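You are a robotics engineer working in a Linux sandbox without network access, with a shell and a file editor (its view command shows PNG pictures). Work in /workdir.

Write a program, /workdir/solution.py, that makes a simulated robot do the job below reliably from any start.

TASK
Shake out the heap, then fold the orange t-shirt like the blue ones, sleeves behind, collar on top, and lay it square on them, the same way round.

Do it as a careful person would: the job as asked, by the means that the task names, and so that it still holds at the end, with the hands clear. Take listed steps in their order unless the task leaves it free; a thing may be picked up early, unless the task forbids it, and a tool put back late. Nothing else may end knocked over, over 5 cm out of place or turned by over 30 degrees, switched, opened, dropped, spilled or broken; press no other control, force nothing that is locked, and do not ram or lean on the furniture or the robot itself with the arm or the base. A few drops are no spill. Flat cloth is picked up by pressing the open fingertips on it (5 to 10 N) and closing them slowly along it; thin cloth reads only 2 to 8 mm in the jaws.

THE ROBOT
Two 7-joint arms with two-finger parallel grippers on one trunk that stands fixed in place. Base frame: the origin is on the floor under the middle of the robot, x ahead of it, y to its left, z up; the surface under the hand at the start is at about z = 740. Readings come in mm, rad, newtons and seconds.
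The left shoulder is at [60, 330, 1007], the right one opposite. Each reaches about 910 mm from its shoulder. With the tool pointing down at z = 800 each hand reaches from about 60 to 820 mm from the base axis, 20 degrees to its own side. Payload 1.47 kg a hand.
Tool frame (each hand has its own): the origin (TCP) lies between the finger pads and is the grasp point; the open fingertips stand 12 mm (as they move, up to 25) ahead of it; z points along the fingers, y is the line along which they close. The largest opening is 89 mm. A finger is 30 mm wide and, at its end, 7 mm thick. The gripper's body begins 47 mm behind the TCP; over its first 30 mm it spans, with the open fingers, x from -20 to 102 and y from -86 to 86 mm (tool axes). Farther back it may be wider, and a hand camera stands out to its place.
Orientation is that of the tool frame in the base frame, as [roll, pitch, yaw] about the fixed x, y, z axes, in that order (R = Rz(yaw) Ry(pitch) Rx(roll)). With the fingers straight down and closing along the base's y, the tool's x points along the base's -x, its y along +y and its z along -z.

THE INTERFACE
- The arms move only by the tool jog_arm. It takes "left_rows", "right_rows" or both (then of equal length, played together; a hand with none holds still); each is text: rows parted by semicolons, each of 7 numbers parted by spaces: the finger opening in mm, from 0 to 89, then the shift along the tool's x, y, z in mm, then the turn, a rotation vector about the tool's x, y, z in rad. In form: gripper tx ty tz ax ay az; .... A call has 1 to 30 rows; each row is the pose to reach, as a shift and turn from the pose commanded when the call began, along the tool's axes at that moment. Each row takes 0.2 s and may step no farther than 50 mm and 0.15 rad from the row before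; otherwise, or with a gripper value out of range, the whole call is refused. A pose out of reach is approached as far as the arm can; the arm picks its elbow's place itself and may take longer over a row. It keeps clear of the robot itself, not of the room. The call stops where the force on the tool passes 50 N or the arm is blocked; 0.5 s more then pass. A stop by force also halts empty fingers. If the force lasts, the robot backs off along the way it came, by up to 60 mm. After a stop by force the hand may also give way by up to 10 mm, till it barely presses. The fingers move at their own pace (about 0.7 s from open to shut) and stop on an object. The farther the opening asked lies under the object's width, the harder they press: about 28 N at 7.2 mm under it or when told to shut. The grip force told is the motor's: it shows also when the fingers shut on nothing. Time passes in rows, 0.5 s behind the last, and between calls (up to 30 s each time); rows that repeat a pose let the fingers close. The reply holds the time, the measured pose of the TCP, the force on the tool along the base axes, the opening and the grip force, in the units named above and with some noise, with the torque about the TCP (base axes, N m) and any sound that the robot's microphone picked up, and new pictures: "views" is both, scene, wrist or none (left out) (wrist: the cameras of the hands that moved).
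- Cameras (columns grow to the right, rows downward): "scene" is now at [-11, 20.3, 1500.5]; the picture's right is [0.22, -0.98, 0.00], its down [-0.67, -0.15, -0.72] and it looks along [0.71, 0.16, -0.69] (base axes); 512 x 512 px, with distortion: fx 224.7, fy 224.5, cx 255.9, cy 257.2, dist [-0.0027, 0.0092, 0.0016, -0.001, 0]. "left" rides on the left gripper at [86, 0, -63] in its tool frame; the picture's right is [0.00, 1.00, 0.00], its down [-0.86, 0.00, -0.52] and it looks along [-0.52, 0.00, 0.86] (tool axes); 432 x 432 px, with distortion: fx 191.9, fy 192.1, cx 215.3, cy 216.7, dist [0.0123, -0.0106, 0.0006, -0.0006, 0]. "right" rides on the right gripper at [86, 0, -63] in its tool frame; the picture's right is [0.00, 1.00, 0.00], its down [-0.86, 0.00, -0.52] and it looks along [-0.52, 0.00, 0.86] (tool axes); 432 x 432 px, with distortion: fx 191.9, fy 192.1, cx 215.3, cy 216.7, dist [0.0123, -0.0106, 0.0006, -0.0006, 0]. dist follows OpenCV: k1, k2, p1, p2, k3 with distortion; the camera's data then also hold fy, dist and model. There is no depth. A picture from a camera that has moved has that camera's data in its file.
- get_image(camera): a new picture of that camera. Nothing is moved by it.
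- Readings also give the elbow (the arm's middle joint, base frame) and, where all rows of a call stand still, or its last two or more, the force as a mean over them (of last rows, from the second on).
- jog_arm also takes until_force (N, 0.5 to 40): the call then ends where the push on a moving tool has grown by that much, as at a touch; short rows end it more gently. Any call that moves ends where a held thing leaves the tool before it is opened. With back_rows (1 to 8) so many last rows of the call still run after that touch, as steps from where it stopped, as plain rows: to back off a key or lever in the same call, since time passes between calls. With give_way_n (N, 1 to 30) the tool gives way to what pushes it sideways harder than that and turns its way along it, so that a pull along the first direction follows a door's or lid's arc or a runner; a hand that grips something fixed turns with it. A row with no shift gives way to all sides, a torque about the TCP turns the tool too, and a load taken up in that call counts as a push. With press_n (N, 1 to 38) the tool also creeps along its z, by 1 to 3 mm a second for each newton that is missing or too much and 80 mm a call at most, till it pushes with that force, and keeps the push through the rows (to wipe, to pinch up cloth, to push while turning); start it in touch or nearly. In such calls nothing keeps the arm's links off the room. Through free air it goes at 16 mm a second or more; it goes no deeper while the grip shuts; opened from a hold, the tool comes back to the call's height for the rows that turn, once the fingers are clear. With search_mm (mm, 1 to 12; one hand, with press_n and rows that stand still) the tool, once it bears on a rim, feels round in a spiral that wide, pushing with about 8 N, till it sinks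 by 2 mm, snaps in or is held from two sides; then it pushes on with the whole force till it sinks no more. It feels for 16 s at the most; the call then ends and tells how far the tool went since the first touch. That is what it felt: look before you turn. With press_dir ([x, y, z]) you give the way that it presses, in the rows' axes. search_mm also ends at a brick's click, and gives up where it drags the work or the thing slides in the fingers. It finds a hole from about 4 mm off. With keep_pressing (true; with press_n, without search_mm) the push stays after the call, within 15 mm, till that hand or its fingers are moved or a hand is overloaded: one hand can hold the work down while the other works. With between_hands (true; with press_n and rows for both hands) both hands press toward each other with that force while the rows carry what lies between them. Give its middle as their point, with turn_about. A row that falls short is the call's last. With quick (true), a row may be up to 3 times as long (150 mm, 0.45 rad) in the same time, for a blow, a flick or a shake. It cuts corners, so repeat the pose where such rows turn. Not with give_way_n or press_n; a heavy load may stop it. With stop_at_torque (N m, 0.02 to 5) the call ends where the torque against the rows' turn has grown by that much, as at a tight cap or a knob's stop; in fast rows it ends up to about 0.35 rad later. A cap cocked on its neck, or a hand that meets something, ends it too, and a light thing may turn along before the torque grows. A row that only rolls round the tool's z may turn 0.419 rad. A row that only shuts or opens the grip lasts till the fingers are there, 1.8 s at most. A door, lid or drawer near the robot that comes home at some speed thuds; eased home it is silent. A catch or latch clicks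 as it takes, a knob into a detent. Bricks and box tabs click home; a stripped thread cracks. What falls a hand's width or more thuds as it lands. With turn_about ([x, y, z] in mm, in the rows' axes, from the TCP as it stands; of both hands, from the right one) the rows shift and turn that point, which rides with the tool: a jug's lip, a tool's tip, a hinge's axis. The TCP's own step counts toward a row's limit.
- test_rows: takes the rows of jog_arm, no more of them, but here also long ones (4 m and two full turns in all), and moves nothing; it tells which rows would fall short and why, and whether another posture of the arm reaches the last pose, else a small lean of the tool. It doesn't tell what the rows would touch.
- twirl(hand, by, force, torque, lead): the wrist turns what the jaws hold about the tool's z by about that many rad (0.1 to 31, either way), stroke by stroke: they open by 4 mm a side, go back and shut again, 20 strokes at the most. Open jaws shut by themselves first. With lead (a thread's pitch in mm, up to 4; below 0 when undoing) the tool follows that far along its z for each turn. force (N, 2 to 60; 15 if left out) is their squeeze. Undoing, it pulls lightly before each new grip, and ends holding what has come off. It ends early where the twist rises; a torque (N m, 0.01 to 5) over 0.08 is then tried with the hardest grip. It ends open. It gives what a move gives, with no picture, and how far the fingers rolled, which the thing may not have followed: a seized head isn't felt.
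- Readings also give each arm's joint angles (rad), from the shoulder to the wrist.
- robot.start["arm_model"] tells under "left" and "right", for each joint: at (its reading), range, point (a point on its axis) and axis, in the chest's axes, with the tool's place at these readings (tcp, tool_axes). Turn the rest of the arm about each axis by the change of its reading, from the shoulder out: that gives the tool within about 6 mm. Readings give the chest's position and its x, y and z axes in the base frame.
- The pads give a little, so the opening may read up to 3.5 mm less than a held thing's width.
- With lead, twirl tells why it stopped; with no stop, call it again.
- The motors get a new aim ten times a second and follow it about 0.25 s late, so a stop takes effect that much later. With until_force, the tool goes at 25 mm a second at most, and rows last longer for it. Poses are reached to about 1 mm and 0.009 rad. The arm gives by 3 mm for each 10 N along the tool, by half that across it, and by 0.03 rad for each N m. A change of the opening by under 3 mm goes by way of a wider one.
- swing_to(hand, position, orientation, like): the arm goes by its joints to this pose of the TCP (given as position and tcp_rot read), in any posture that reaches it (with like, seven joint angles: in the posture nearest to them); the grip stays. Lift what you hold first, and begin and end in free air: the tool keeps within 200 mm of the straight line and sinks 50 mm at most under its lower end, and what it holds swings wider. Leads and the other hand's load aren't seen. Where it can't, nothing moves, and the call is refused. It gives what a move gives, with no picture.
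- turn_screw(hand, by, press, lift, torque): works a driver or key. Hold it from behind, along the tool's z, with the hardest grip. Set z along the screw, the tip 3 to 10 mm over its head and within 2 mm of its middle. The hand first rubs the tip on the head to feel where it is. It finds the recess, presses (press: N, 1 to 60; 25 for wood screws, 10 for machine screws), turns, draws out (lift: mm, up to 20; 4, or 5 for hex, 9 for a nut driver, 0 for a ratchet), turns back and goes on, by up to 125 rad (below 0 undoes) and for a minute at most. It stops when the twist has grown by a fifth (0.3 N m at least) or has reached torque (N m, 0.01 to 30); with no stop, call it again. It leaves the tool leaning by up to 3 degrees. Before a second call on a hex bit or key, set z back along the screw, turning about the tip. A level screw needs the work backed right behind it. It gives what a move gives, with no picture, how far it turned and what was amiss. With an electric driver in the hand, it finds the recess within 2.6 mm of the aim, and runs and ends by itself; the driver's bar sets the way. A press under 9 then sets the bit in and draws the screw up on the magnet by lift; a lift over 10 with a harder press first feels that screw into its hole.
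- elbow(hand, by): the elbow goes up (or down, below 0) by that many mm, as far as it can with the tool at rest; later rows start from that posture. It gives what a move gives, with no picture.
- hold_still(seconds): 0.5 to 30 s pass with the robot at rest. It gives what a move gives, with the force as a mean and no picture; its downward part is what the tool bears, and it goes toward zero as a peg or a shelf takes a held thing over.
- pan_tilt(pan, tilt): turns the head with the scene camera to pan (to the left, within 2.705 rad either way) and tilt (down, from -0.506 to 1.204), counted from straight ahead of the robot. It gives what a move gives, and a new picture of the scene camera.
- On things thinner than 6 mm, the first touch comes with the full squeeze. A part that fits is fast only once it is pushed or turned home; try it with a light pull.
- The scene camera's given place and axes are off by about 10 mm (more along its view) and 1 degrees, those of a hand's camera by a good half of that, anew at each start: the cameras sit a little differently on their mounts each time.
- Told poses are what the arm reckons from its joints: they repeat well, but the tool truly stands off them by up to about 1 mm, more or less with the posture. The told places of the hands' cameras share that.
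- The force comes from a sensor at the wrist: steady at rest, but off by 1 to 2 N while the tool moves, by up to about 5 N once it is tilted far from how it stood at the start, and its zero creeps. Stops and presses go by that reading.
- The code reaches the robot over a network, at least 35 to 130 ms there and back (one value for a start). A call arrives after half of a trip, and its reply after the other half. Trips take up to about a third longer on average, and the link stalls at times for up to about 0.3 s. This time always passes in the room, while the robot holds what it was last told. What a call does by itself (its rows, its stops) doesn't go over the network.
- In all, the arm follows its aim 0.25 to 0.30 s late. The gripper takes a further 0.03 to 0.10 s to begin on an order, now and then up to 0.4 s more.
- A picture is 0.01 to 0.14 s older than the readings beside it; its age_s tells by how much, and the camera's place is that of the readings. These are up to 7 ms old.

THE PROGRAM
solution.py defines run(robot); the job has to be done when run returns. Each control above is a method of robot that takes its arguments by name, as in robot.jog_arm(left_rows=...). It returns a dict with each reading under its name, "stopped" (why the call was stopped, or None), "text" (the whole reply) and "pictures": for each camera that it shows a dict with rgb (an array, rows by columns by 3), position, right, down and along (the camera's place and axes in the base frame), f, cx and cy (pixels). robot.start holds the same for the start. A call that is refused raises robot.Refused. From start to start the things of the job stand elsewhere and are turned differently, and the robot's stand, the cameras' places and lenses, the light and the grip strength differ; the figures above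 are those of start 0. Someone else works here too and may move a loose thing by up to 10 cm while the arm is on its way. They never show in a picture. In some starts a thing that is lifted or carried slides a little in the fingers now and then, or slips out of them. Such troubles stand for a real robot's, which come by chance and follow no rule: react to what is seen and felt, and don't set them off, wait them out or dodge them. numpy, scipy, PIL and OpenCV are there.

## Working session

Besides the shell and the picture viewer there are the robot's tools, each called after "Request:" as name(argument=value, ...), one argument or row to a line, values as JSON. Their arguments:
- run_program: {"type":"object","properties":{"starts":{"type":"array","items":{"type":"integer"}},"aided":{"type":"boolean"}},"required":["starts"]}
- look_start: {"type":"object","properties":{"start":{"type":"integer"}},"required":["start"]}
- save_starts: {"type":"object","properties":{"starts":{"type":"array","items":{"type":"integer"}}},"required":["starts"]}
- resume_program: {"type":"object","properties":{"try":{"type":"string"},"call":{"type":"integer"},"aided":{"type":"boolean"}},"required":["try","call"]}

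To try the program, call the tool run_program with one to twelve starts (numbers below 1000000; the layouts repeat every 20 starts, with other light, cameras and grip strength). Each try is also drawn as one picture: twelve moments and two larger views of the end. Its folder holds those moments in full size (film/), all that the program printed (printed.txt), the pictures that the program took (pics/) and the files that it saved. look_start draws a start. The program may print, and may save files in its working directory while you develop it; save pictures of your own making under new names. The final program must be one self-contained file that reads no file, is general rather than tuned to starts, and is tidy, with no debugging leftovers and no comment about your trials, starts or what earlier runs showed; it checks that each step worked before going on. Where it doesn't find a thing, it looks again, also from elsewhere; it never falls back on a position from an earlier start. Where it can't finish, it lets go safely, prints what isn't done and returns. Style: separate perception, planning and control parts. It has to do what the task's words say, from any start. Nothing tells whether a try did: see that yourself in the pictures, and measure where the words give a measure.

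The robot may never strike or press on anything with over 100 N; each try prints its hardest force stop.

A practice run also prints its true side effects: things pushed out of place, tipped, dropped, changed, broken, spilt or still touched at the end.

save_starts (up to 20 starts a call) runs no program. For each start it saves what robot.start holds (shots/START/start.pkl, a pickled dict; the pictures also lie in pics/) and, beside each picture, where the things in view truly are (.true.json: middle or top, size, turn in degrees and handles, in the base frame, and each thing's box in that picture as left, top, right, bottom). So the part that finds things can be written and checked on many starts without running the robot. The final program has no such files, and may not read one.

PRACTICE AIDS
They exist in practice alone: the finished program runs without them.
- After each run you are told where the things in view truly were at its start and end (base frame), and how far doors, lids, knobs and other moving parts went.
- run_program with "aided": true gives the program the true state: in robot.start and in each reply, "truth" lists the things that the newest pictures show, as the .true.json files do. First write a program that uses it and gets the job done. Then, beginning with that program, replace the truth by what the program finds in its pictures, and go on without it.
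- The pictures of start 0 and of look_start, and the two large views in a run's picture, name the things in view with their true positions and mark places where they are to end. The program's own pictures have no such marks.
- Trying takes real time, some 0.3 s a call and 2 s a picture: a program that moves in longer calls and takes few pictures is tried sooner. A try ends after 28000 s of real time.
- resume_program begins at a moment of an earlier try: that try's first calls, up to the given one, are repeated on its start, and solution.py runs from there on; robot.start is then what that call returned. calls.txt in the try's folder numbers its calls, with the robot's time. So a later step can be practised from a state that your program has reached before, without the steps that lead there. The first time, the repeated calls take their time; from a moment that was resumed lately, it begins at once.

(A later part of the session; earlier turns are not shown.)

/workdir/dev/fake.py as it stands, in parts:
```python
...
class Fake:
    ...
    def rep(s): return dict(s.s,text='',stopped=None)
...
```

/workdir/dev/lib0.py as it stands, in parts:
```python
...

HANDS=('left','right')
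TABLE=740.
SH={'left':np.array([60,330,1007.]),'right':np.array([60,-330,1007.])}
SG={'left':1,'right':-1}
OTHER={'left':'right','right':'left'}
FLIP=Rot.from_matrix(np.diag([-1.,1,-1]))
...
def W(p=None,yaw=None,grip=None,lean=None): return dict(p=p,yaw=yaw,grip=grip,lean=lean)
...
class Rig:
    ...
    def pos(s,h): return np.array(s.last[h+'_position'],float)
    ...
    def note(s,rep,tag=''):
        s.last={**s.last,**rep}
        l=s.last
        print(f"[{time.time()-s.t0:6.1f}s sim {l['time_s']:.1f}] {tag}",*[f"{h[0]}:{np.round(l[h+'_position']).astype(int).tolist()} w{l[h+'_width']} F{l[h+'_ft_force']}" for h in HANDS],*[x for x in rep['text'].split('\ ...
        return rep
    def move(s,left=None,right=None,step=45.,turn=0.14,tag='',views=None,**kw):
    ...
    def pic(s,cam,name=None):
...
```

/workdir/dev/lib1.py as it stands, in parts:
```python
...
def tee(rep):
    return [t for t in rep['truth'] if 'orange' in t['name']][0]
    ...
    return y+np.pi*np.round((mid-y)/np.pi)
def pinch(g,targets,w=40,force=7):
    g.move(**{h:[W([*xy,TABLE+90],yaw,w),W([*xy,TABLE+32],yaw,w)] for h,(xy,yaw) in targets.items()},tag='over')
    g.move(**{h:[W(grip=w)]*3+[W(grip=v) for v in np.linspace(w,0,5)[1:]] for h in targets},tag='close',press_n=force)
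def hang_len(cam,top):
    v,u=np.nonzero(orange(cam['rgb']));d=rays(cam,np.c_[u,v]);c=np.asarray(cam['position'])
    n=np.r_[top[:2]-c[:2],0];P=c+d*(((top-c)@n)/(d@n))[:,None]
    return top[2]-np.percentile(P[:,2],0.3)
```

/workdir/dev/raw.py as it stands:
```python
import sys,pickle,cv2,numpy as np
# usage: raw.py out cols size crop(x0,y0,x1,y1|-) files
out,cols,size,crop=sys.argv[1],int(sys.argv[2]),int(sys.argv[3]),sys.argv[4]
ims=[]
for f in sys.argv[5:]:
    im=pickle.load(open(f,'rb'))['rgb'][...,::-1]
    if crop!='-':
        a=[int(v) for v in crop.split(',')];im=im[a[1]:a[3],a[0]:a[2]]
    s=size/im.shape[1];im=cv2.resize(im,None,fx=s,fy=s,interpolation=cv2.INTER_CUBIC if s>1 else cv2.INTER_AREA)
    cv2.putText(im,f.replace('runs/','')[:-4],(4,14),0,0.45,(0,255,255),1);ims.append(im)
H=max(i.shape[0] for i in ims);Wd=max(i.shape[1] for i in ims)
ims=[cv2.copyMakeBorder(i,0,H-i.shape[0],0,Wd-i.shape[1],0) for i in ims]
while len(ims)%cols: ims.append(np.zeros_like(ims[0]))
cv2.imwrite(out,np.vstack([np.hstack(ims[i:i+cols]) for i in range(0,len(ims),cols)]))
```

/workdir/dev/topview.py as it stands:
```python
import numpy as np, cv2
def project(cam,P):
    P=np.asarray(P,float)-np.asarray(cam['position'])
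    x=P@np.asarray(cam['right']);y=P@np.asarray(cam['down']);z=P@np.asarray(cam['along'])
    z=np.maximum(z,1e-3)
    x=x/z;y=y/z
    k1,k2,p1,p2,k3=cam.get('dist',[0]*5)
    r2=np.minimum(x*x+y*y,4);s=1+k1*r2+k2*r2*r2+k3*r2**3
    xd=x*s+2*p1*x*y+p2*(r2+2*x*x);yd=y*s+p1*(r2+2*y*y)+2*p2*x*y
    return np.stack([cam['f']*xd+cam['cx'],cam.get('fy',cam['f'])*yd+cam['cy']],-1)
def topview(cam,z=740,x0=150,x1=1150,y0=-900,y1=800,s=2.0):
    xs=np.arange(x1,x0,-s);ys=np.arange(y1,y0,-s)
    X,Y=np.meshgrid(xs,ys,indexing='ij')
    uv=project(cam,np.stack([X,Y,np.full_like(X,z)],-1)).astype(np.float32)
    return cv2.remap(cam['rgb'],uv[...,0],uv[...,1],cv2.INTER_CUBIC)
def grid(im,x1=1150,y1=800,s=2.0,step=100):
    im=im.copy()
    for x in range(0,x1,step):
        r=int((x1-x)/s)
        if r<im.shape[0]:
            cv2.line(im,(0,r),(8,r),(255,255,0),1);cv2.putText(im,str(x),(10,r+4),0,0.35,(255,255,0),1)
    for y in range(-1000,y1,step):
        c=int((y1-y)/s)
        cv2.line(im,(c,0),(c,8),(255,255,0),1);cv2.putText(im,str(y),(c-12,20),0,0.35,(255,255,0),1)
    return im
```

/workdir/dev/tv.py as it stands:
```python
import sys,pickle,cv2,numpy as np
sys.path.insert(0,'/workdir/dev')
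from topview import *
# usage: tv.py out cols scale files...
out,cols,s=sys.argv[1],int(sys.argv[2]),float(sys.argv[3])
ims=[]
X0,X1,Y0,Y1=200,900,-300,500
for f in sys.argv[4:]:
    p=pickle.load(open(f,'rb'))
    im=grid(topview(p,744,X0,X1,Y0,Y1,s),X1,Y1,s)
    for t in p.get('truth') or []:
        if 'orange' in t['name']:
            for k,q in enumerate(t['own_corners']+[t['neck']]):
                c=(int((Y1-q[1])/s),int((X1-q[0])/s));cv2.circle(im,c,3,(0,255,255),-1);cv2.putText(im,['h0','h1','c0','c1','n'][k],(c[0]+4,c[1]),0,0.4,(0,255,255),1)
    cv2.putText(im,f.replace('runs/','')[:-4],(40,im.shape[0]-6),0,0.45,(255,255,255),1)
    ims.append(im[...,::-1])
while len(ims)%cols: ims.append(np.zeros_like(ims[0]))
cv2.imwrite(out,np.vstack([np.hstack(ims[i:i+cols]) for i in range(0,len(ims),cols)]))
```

View /workdir/pics/m.png

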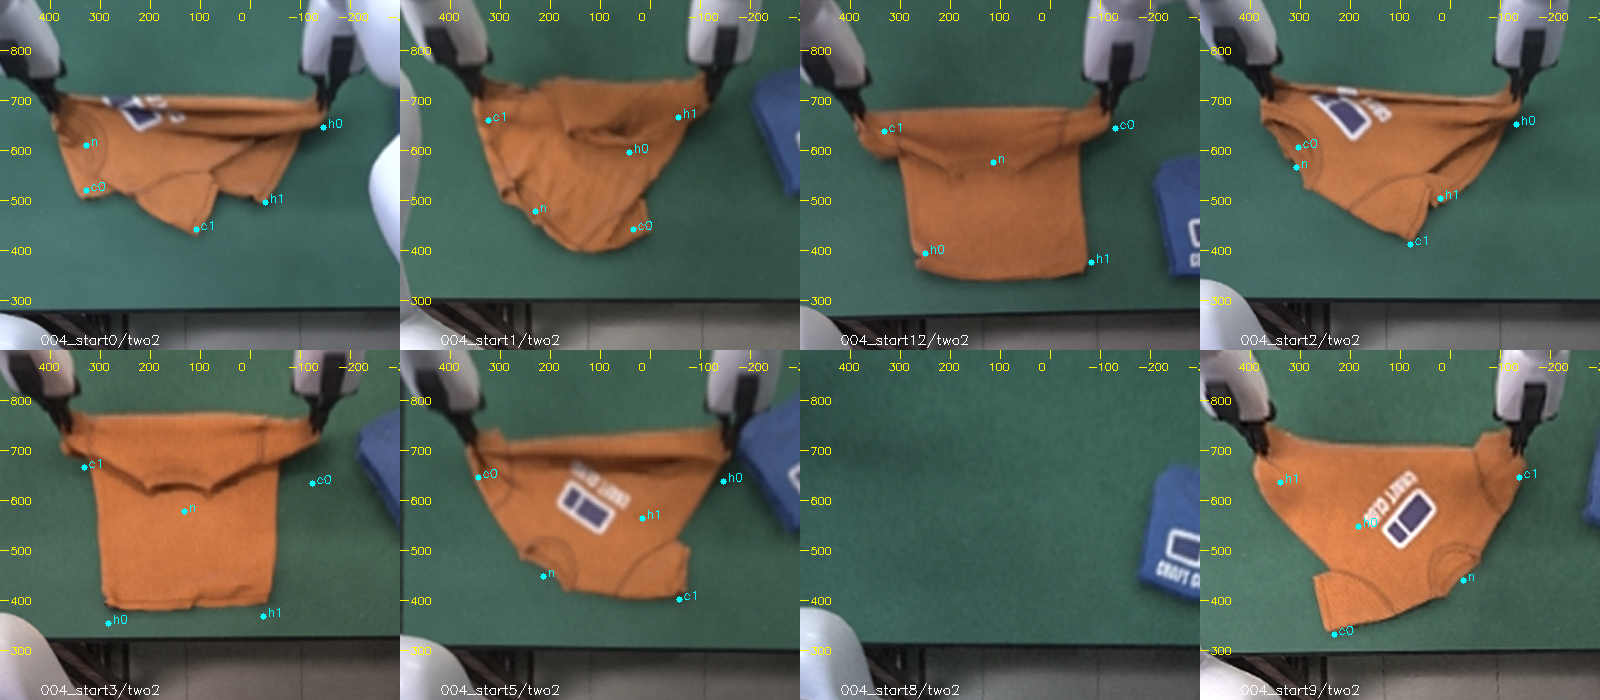

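View /workdir/pics/m2.png

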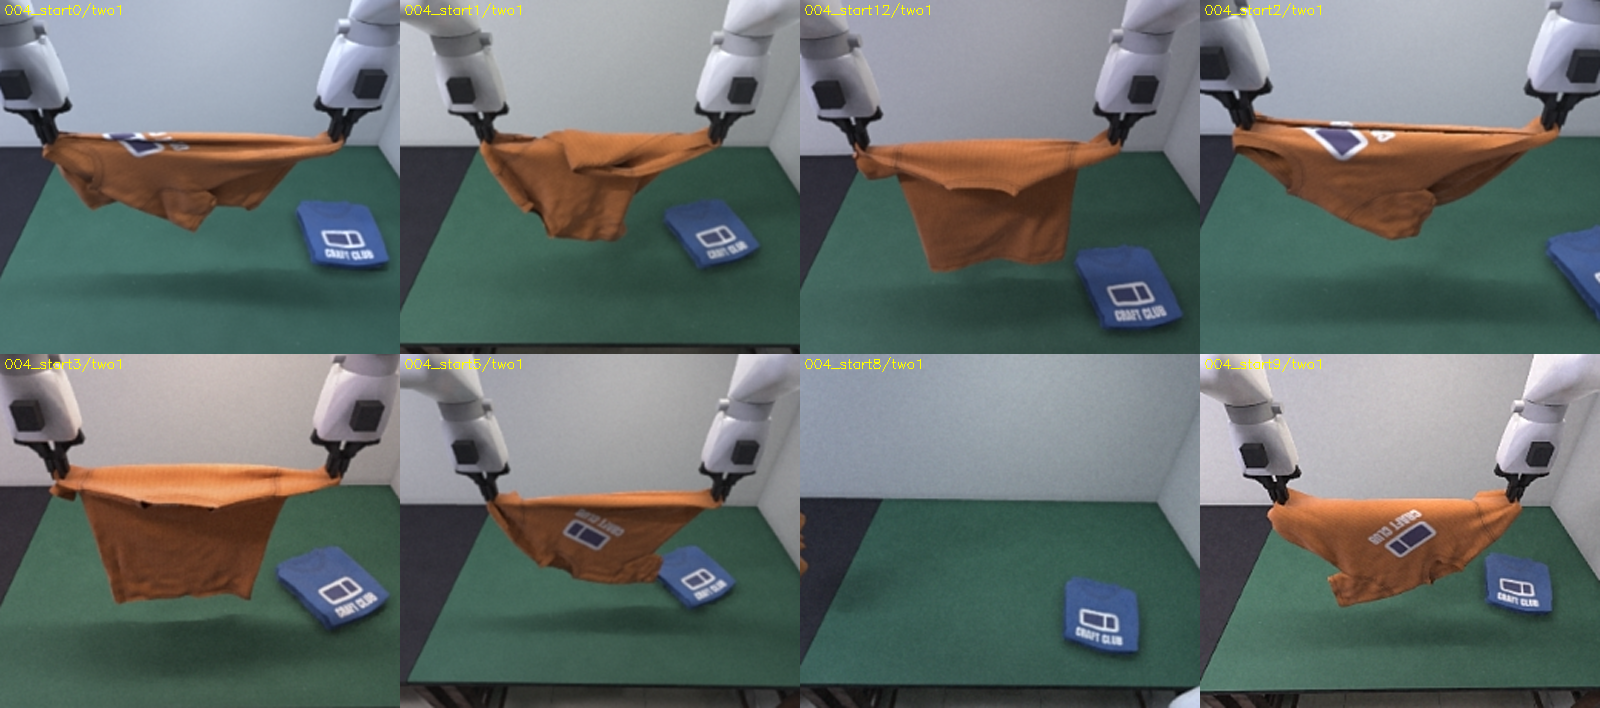

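```bash
cd /workdir; python3 - <<'E'
s=open('dev/lib0.py').read()
s=s.replace("HANDS=('left','right')\n","HANDS=('left','right')\nimport builtins\ndef print(*a,**k):\n    with open('log.txt','a') as f: builtins.print(*a,file=f)\n",1)
s=s.replace('''*[x for x in rep['text'].split('\\n')''','''*[x[:90] for x in rep['text'].split('\\n')''')
open('dev/lib0.py','w').write(s)
E
cat > dev/e4.py <<'E'
def run(robot):
    g=Rig(robot)
    Y={'left':np.pi,'right':-np.pi}
    g.move(**{h:[W([670,g.pos(h)[1]-SG[h]*10,785]),W(grip=45),W([660,g.pos(h)[1],900])] for h in HANDS},tag='release')
    g.pic('scene','rel')
    H=sorted(g.tee['own_corners'][:2],key=lambda q:-q[1])
    pinch(g,{h:(np.array(q[:2])+[12,-SG[h]*20],SG[h]*1.5*np.pi) for h,q in zip(HANDS,H)})
    for h in HANDS: g.pic(h,'pinch_'+h)
    D=g.pos('left')[1]-g.pos('right')[1]-20
    g.move(**{h:[W(g.pos(h)+[0,0,40]),W([470,100+SG[h]*D/2,1000]),W([400,100+SG[h]*D/2,1240])] for h in HANDS},tag='lift')
    g.move(**{h:[W([400,100+SG[h]*(D/2+30),1240])] for h in HANDS},until_force=2.5,step=5,tag='stretch')
    g.pic('scene','hang')
    D=g.pos('left')[1]-g.pos('right')[1]-6
    g.move(**{h:[W([300,100+SG[h]*D/2,1220]),W([340,100+SG[h]*D/2,1150]),W([700,100+SG[h]*D/2,830]),W([760,100+SG[h]*D/2,775])] for h in HANDS},tag='lay')
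    g.pic('scene','laid')
    for h in HANDS: g.pic(h,'laid_'+h)
    g.move(**{h:[W(grip=25),W(g.pos(h)+[15,0,20],grip=40),W(g.pos(h)+[10,0,80])] for h in HANDS},tag='release')
    g.move(left=[W([480,110,1080],Y['left'],89,lean=[0.5,0])],right=[W([450,-330,1000],Y['right'],40)],quick=True,step=90)
    g.pic('scene','flat');g.pic('left','flat_left')
E
cat > dev/go.sh <<'E'
cd /workdir; cat dev/lib0.py dev/lib1.py dev/$1.py > solution.py; python3 dev/fake.py 2>&1 | tail -5; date
E
sh dev/go.sh e4
```

```text
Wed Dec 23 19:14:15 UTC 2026
```

Request:
resume_program(
  try="004_start12",
  call=31,
  aided=true,
)

```text
start 12: the program ran to its end; ended at 81 s after 17 calls; force stops 0; side effects: none; picture: runs/005_start12/film.png
truly, at the start (base frame, mm): orange club t-shirt middle [504.0, 93.0, 775.0], its own corners (two of the hem, then the upper outer ends) [[423.0, 98.0, 742.0], [499.0, 116.0, 741.0], [521.0, -5.0, 741.0], [443.0, 166.0, 744.0]], the middle of its top edge [595.0, 40.0, 741.0], 17% lying open; folded club t-shirt middle [468.0, -341.0, 771.0], turned -84.0 degrees; folded club t-shirt middle [478.0, -334.0, 750.0], turned -85.0 degrees
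truly, at the end (base frame, mm): orange club t-shirt middle [580.0, 128.0, 745.0], its own corners (two of the hem, then the upper outer ends) [[752.0, 278.0, 754.0], [770.0, -64.0, 752.0], [435.0, -113.0, 743.0], [485.0, 374.0, 754.0]], the middle of its top edge [364.0, 147.0, 742.0], 87% lying open; folded club t-shirt middle [468.0, -341.0, 771.0], turned -84.0 degrees; folded club t-shirt middle [478.0, -334.0, 750.0], turned -85.0 degrees
```

```bash
cd /workdir; R=$(ls -d runs/* | tail -1); echo $R; cat $R/log.txt | cut -c1-220; python3 dev/raw.py pics/m.png 4 450 - $R/{rel,pinch_left,pinch_right,hang,laid,laid_left,flat,flat_left}.pkl
```

```text
runs/005_start12
[  12.5s sim 52.4] release l:[660, 328, 899] w44.7 F[0.1, -0.1, -0.1] r:[660, -130, 899] w44.7 F[-0.3, 0.2, 0.1]
pic scene rel [[392.0, 250.0, 742.0], [375.0, -82.0, 743.0], [665.0, -131.0, 744.0], [665.0, 331.0, 750.0]] [569.0, 114.0, 746.0] 0.66
[  20.2s sim 56.7] over l:[403, 231, 772] w39.5 F[0.0, 0.1, 0.2] r:[387, -64, 772] w39.5 F[-0.1, 0.1, 0.2]
[  68.9s sim 64.5] close l:[405, 230, 767] w6.8 F[0.5, -0.5, 6.0] r:[388, -62, 767] w8.8 F[0.8, -0.6, 6.8]
pic left pinch_left [[404.0, 250.0, 741.0], [386.0, -75.0, 744.0], [660.0, -130.0, 743.0], [656.0, 330.0, 750.0]] [559.0, 113.0, 746.0] 0.62
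pic right pinch_right [[404.0, 250.0, 741.0], [386.0, -75.0, 744.0], [660.0, -130.0, 743.0], [656.0, 330.0, 750.0]] [559.0, 113.0, 746.0] 0.62
[  90.0s sim 68.5] lift l:[399, 234, 1238] w6.8 F[0.1, -0.2, -0.5] r:[399, -36, 1238] w8.3 F[-0.1, 0.3, -0.3]
[ 100.3s sim 71.6] stretch l:[399, 264, 1238] w6.8 F[0.1, -0.8, -0.4] r:[398, -65, 1238] w4.4 F[0.1, 0.8, -0.4]
pic scene hang [[399.0, 284.0, 1210.0], [397.0, -63.0, 1212.0], [398.0, -88.0, 864.0], [375.0, 280.0, 910.0]] [391.0, 160.0, 803.0] 0.11
[ 124.3s sim 76.1] lay l:[758, 263, 774] w6.8 F[-0.3, -1.0, 1.7] r:[758, -63, 773] w4.4 F[0.0, 0.5, 1.1]
pic scene laid [[758.0, 282.0, 745.0], [762.0, -59.0, 748.0], [435.0, -113.0, 743.0], [485.0, 374.0, 754.0]] [364.0, 147.0, 742.0] 0.83
pic left laid_left [[758.0, 282.0, 745.0], [762.0, -59.0, 748.0], [435.0, -113.0, 743.0], [485.0, 374.0, 754.0]] [364.0, 147.0, 742.0] 0.83
pic right laid_right [[758.0, 282.0, 746.0], [762.0, -59.0, 748.0], [435.0, -113.0, 743.0], [485.0, 374.0, 754.0]] [364.0, 147.0, 742.0] 0.83
[ 138.2s sim 78.4] release l:[767, 263, 852] w40.0 F[0.1, -0.1, 0.0] r:[765, -64, 851] w40.3 F[-0.1, 0.3, -0.1]
[ 140.9s sim 80.8]  l:[479, 109, 1078] w88.9 F[0.1, -0.1, 0.0] r:[449, -330, 999] w40.3 F[0.2, 0.2, -0.1]
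pic scene flat [[752.0, 278.0, 754.0], [770.0, -64.0, 752.0], [435.0, -113.0, 743.0], [485.0, 374.0, 754.0]] [364.0, 147.0, 742.0] 0.87
pic left flat_left [[752.0, 278.0, 754.0], [770.0, -64.0, 752.0], [435.0, -113.0, 743.0], [485.0, 374.0, 754.0]] [364.0, 147.0, 742.0] 0.87
```

View /workdir/pics/m.png

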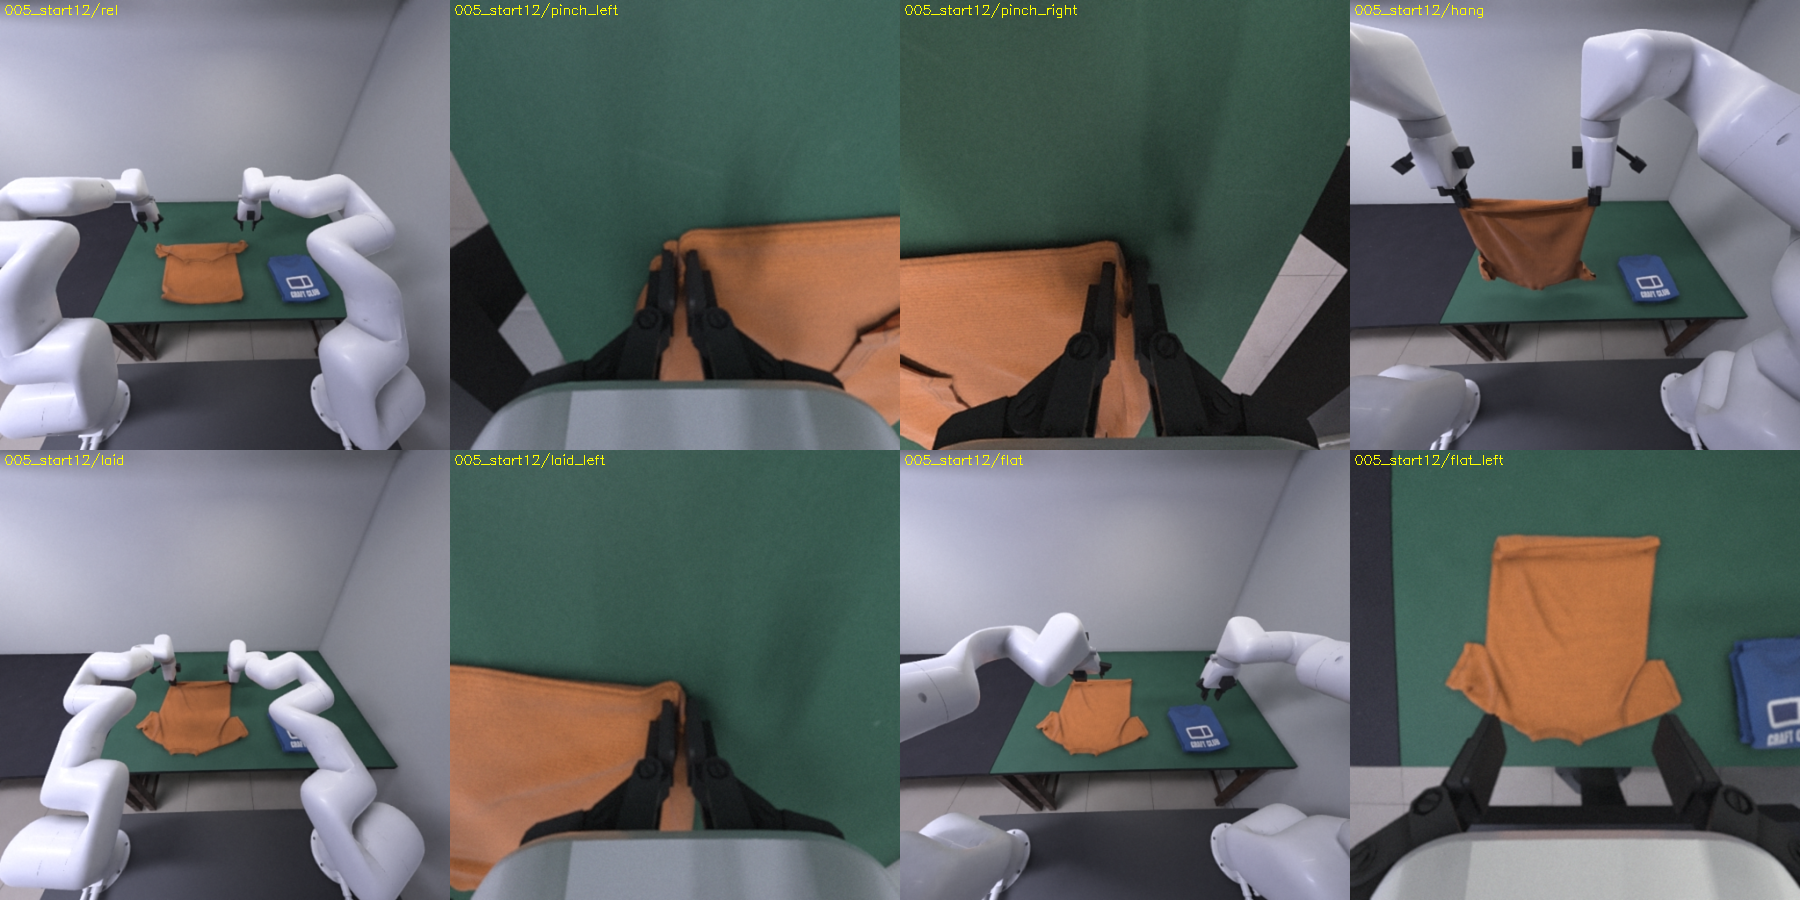

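```bash
cd /workdir; R=runs/005_start12; python3 dev/tv.py pics/m.png 1 0.8 $R/flat_left.pkl; python3 dev/raw.py pics/m2.png 2 600 126,170,386,380 $R/{rel,hang}.pkl; python3 - <<'E'
import cv2,numpy as np
a=cv2.imread('/workdir/pics/m.png');b=cv2.imread('/workdir/pics/m2.png')
b=np.vstack([b[:,:600],b[:,600:]]);b=cv2.resize(b,(int(600*a.shape[0]/b.shape[0]),a.shape[0]))
cv2.imwrite('/workdir/pics/m.png',np.hstack([a,b]))
E
```

```text
(no output)
```

View /workdir/pics/m.png

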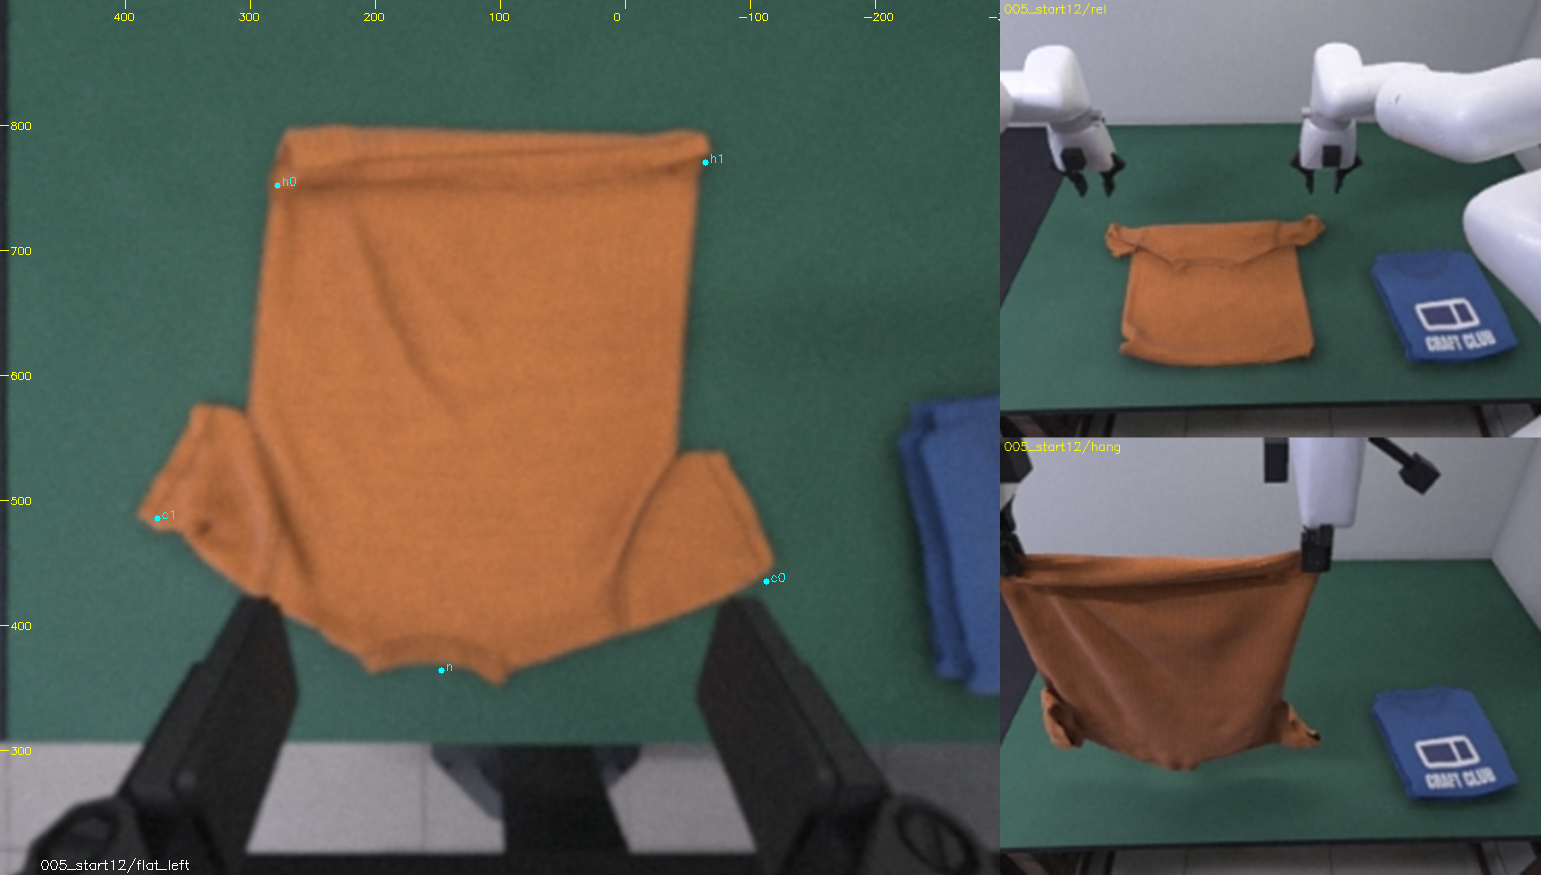

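```bash
cd /workdir; python3 - <<'E'
s=open('dev/lib1.py').read()
a=s.index('def pinch');b=s.index('def hang_len')
s=s[:a]+'''def pinch(g,targets,w=40,force=7,z=29,high=80):
    g.move(**{h:[W([*xy,TABLE+high],yaw,w),W([*xy,TABLE+z],yaw,w)] for h,(xy,yaw) in targets.items()},tag='over',quick=True,step=[90,30])
    ws=[w,w]+list(np.linspace(w,0,6)[1:])+[0]
    g.move(**{h:[W(g.st[h][:3]+[0.3*(i%2),0,0],grip=v) for i,v in enumerate(ws,1)] for h in targets},tag='close',press_n=force)
'''+s[b:]
open('dev/lib1.py','w').write(s)
E
cat > dev/e5.py <<'E'
def run(robot):
    g=Rig(robot)
    Y={'left':np.pi,'right':-np.pi}
    y={h:g.pos(h)[1] for h in HANDS}
    g.move(**{h:[W([480,y[h],1050]),W([330,y[h],1150]),W([330,y[h],1150]),W([370,y[h],1110]),W([700,y[h],820]),W([740,y[h]-SG[h]*10,785]),W(grip=45),W([730,y[h],900])] for h in HANDS},tag='relay')
    g.pic('scene','rel')
    H=sorted(g.tee['own_corners'][:2],key=lambda q:-q[1])
    pinch(g,{h:(np.array(q[:2])+[8,-SG[h]*20],SG[h]*1.5*np.pi) for h,q in zip(HANDS,H)})
    for h in HANDS: g.pic(h,'pinch_'+h)
    D=g.pos('left')[1]-g.pos('right')[1]
    g.move(**{h:[W(g.pos(h)+[0,0,40]),W([470,100+SG[h]*(D/2-10),1000]),W([300,100+SG[h]*D/2,1260])] for h in HANDS},tag='lift')
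    g.pic('scene','hang')
    g.move(**{h:[W([340,100+SG[h]*D/2,1200]),W([720,100+SG[h]*D/2,820]),W([790,100+SG[h]*D/2,778],lean=[-0.1,0])] for h in HANDS},tag='lay')
    g.pic('scene','laid')
    g.move(**{h:[W(g.pos(h)+[5,0,0],grip=20),W(g.pos(h)+[20,0,10],grip=30),W(g.pos(h)+[20,0,80])] for h in HANDS},tag='release')
    g.move(left=[W([500,110,1080],Y['left'],89,lean=[0.45,0])],right=[W([450,-330,1000],Y['right'],40)],quick=True,step=90)
    g.pic('scene','flat');g.pic('left','flat_left')
E
sh dev/go.sh e5
```

```text
               ~~~~~~~~~~~^^^^^^^^^^^^^
  File "/workdir/dev/fake.py", line 22, in jog_arm
    R=Rot.from_rotvec(r[4:]);assert np.linalg.norm(r[1:4]-pp)<=50*f,('step',r);assert (pr.inv()*R).magnitude()<=0.15*f,('turn',(pr.inv()*R).magnitude());assert 0<=r[0]<=89
                                                                                      ^^^^^^^^^^^^^^^^^^^^^^^^^^^^^^^^
AssertionError: ('turn', 0.5888950923614664)
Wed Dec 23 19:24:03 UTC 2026
```

Request:
resume_program(
  try="004_start12",
  call=31,
  aided=true,
)

```text
start 12: the program ran to its end; ended at 82 s after 15 calls; force stops 0; side effects: none; picture: runs/006_start12/film.png
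truly, at the start (base frame, mm): orange club t-shirt middle [504.0, 93.0, 775.0], its own corners (two of the hem, then the upper outer ends) [[423.0, 98.0, 742.0], [499.0, 116.0, 741.0], [521.0, -5.0, 741.0], [443.0, 166.0, 744.0]], the middle of its top edge [595.0, 40.0, 741.0], 17% lying open; folded club t-shirt middle [468.0, -341.0, 771.0], turned -84.0 degrees; folded club t-shirt middle [478.0, -334.0, 750.0], turned -85.0 degrees
truly, at the end (base frame, mm): orange club t-shirt middle [561.0, 98.0, 744.0], its own corners (two of the hem, then the upper outer ends) [[796.0, 272.0, 752.0], [812.0, -61.0, 755.0], [435.0, -147.0, 747.0], [441.0, 341.0, 755.0]], the middle of its top edge [340.0, 91.0, 742.0], 96% lying open; folded club t-shirt middle [468.0, -341.0, 771.0], turned -84.0 degrees; folded club t-shirt middle [478.0, -334.0, 750.0], turned -85.0 degrees
```

```bash
cd /workdir; R=$(ls -d runs/* | tail -1); echo $R; grep -v ^pic $R/log.txt | cut -c1-160; tail -3 $R/calls.txt; python3 dev/tv.py pics/m.png 2 1.3 $R/{rel,flat_left}.pkl
```

```text
runs/006_start12
[  29.5s sim 56.5] relay l:[733, 325, 860] w44.7 F[-0.2, 0.0, -1.0] r:[732, -126, 862] w44.7 F[0.0, 0.1, -0.5]
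[  30.5s sim 57.3] relay l:[729, 329, 897] w44.7 F[-0.5, -0.2, -1.7] r:[730, -130, 897] w44.7 F[0.1, 0.1, -2.2]
[  33.9s sim 59.6] over l:[401, 233, 769] w39.5 F[0.1, 0.1, -0.4] r:[431, -79, 768] w39.5 F[0.1, 0.1, 0.2]
[  63.7s sim 67.4] close l:[404, 232, 767] w2.9 F[1.3, -0.7, 7.0] r:[433, -78, 767] w8.1 F[1.5, -0.1, 6.8]
[  80.3s sim 71.6] lift l:[299, 253, 1259] w2.3 F[0.0, -0.1, -0.4] r:[298, -54, 1257] w7.5 F[-0.2, 0.3, -0.4]
[  98.6s sim 76.8] lay l:[787, 256, 776] w2.3 F[-0.2, 0.1, 0.3] r:[787, -56, 775] w2.9 F[-0.4, 0.4, 0.0]
[ 106.1s sim 78.5] release l:[804, 256, 853] w29.6 F[0.0, 0.0, 0.1] r:[804, -58, 852] w29.6 F[-0.2, 0.6, 0.3]
[ 107.5s sim 81.3]  l:[498, 109, 1078] w88.9 F[0.1, 0.1, -0.2] r:[449, -330, 999] w39.5 F[0.0, 0.0, 0.1]
44 81.3 s jog_arm
45 81.4 s get_image
46 81.5 s get_image
```

View /workdir/pics/m.png

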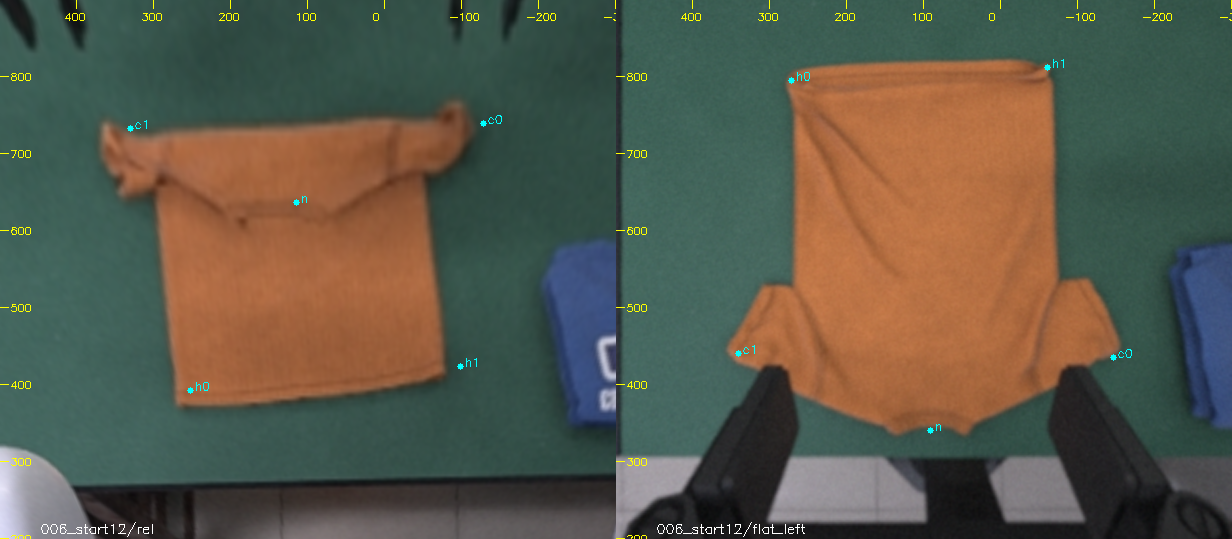

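```bash
cd /workdir; python3 - <<'E'
s=open('dev/lib1.py').read()
s=s.replace('''ws=[w,w]+list(np.linspace(w,0,6)[1:])+[0]''','''ws=[w,w,w*.66,w*.33,0,0]''').replace("[0.3*(i%2),0,0]","[1.5*(i%2),0,0]")
s+='''
def frame(t):
    h0,h1,c0,c1=[np.array(q[:2]) for q in t['own_corners']];n=np.array(t['neck'][:2])
    v=(h0+h1)/2-n;v/=np.linalg.norm(v);u=np.array([-v[1],v[0]]);o=n-v*10
    return o,u,v
def arc(p0,p1,zend,rise=0.3,lean=0.0,n=4):
    p0=np.array(p0);p1=np.array(p1);d=p1[:2]-p0[:2];D=np.linalg.norm(d);out=[]
    for a in np.linspace(0,np.pi,n+1)[1:]:
        f=(1-np.cos(a))/2
        out.append(W([*(p0[:2]+d*f),p0[2]+(zend-p0[2])*f+rise*D*np.sin(a)+(12 if a<3 else 0)],lean=-d/D*lean*f))
    return out
def overview(g,name,h='left',y=100):
    g.move(**{h:[W([500,y,1080],SG[h]*np.pi,89,lean=[0.45,0])],OTHER[h]:[W([450,-SG[h]*350,1000],-SG[h]*np.pi,40)]},quick=True,step=120)
    return g.pic(h,name)
'''
open('dev/lib1.py','w').write(s)
E
cat > dev/e6.py <<'E'
def run(robot):
    g=Rig(robot)
    g.pic('left');o,u,v=frame(g.tee)
    for h in HANDS:
        s=SG[h];yaw=s*np.pi+np.arctan2(v[1],v[0])
        if h=='right': g.move(left=[W([450,400,1000],np.pi,40)],right=[W([450,-150,900],-np.pi,40)],quick=True,step=120)
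        for name,(a,b),rise in (('hem',(158,465),0.3),('sleeve',(205,135),0.33)):
            p0=o+s*u*a+v*b;p1=o+s*u*(2*105-a+6)+v*b
            pinch(g,{h:(p0,yaw)})
            g.move(**{h:arc(g.pos(h),p1,TABLE+38,rise,lean=0.5)},tag='fold',step=30)
            g.pic('scene',h+name+'_held')
            P=g.st[h][:3];le=g.st[h][4:].copy()
            g.move(**{h:[W(P+[*(-s*u*4),0],grip=22,lean=le),W(P+[*(-s*u*25),8],grip=22,lean=le),W(P+[*(-s*u*30),70],grip=40)]},tag='release',step=25)
            g.pic('scene',h+name)
        overview(g,h+'_done')
E
sh dev/go.sh e6 >/dev/null
```

```text
(no output)
```

Request:
resume_program(
  try="006_start12",
  call=46,
  aided=true,
)

```text
start 12: the program ran to its end; ended at 125 s after 30 calls; force stops 0; side effects: none; picture: runs/007_start12/film.png
truly, at the start (base frame, mm): orange club t-shirt middle [504.0, 93.0, 775.0], its own corners (two of the hem, then the upper outer ends) [[423.0, 98.0, 742.0], [499.0, 116.0, 741.0], [521.0, -5.0, 741.0], [443.0, 166.0, 744.0]], the middle of its top edge [595.0, 40.0, 741.0], 17% lying open; folded club t-shirt middle [468.0, -341.0, 771.0], turned -84.0 degrees; folded club t-shirt middle [478.0, -334.0, 750.0], turned -85.0 degrees
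truly, at the end (base frame, mm): orange club t-shirt middle [576.0, 99.0, 747.0], its own corners (two of the hem, then the upper outer ends) [[813.0, 176.0, 753.0], [827.0, 57.0, 756.0], [487.0, 92.0, 764.0], [485.0, 163.0, 755.0]], the middle of its top edge [355.0, 97.0, 742.0], 58% lying open; folded club t-shirt middle [468.0, -341.0, 771.0], turned -84.0 degrees; folded club t-shirt middle [478.0, -334.0, 750.0], turned -85.0 degrees
```

```bash
cd /workdir; R=$(ls -d runs/* | tail -1); echo $R; grep -v ^pic $R/log.txt | cut -c1-160; tail -1 $R/calls.txt; python3 dev/tv.py pics/m.png 3 1.5 $R/{lefthem,leftsleeve_held,left_done,righthem,rightsleeve_held,right_done}.pkl
```

```text
runs/007_start12
[   4.9s sim 84.0] over l:[789, 264, 767] w40.3 F[0.3, 0.0, 0.3] r:[448, -331, 999] w39.5 F[0.1, 0.3, -0.1]
[  14.7s sim 85.8] close l:[793, 263, 768] w4.4 F[0.5, -1.1, 6.5] r:[448, -331, 999] w39.5 F[0.0, 0.2, -0.1]
[  29.2s sim 88.8] fold l:[789, 164, 773] w3.1 F[0.1, 0.3, 1.0] r:[448, -330, 999] w39.5 F[0.1, 0.1, -0.2]
SHORT
[  38.8s sim 90.9] release l:[790, 133, 843] w40.0 F[0.0, 0.0, 0.2] r:[448, -330, 999] w39.5 F[0.0, 0.2, 0.0]
[  43.2s sim 93.1] over l:[458, 301, 769] w40.0 F[0.0, 0.3, -0.2] r:[448, -331, 999] w39.5 F[-0.3, 0.1, 0.1]
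[  55.4s sim 95.3] close l:[461, 301, 767] w3.6 F[1.1, 1.1, 6.5] r:[448, -331, 999] w39.5 F[-0.3, 0.2, -0.1]
[  74.8s sim 98.3] fold l:[462, 106, 776] w3.6 F[0.2, 0.3, 0.4] r:[448, -331, 999] w39.5 F[-0.1, 0.2, 0.0]
[  85.9s sim 100.3] release l:[463, 76, 846] w39.5 F[0.0, 0.0, -0.2] r:[448, -331, 999] w39.5 F[0.0, 0.1, -0.1]
[  88.2s sim 102.2]  l:[498, 99, 1078] w88.9 F[0.0, 0.0, -0.1] r:[450, -350, 1000] w39.5 F[-0.2, 0.3, 0.0]
[  90.2s sim 104.3]  l:[449, 398, 998] w39.5 F[0.1, 0.0, -0.2] r:[450, -152, 901] w39.5 F[-0.2, 0.2, -0.1]
[  93.2s sim 106.5] over l:[449, 399, 999] w39.5 F[-0.1, 0.2, 0.0] r:[799, -54, 771] w39.5 F[-0.8, 0.6, 1.4]
[ 102.0s sim 108.3] close l:[449, 399, 999] w39.5 F[0.0, 0.1, -0.1] r:[802, -52, 770] w2.1 F[-0.8, 0.6, 5.4]
[ 113.0s sim 110.5] fold l:[449, 399, 999] w39.5 F[0.0, 0.1, -0.2] r:[796, 46, 777] w2.1 F[-0.3, 0.7, 0.2]
[ 122.0s sim 112.5] release l:[449, 399, 999] w39.5 F[0.1, 0.2, -0.1] r:[793, 77, 846] w40.0 F[-0.4, 1.2, -0.3]
[ 129.7s sim 115.6] over l:[449, 399, 999] w39.5 F[-0.1, 0.2, -0.1] r:[469, -110, 766] w40.0 F[0.3, -0.4, 3.4]
[ 138.9s sim 117.4] close l:[449, 399, 999] w39.5 F[0.1, 0.2, -0.2] r:[471, -108, 767] w4.7 F[0.6, 1.8, 6.7]
[ 154.7s sim 120.4] fold l:[449, 399, 999] w39.5 F[0.0, 0.1, -0.4] r:[463, 82, 778] w4.4 F[0.2, 0.2, 0.3]
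[ 164.9s sim 122.4] release l:[449, 399, 999] w39.5 F[0.0, 0.1, -0.2] r:[462, 111, 846] w39.3 F[0.1, 0.7, -0.1]
[ 167.9s sim 125.0]  l:[499, 102, 1078] w88.9 F[0.0, 0.2, -0.4] r:[449, -352, 998] w39.5 F[-0.2, 0.4, -0.2]
76 125.1 s get_image
```

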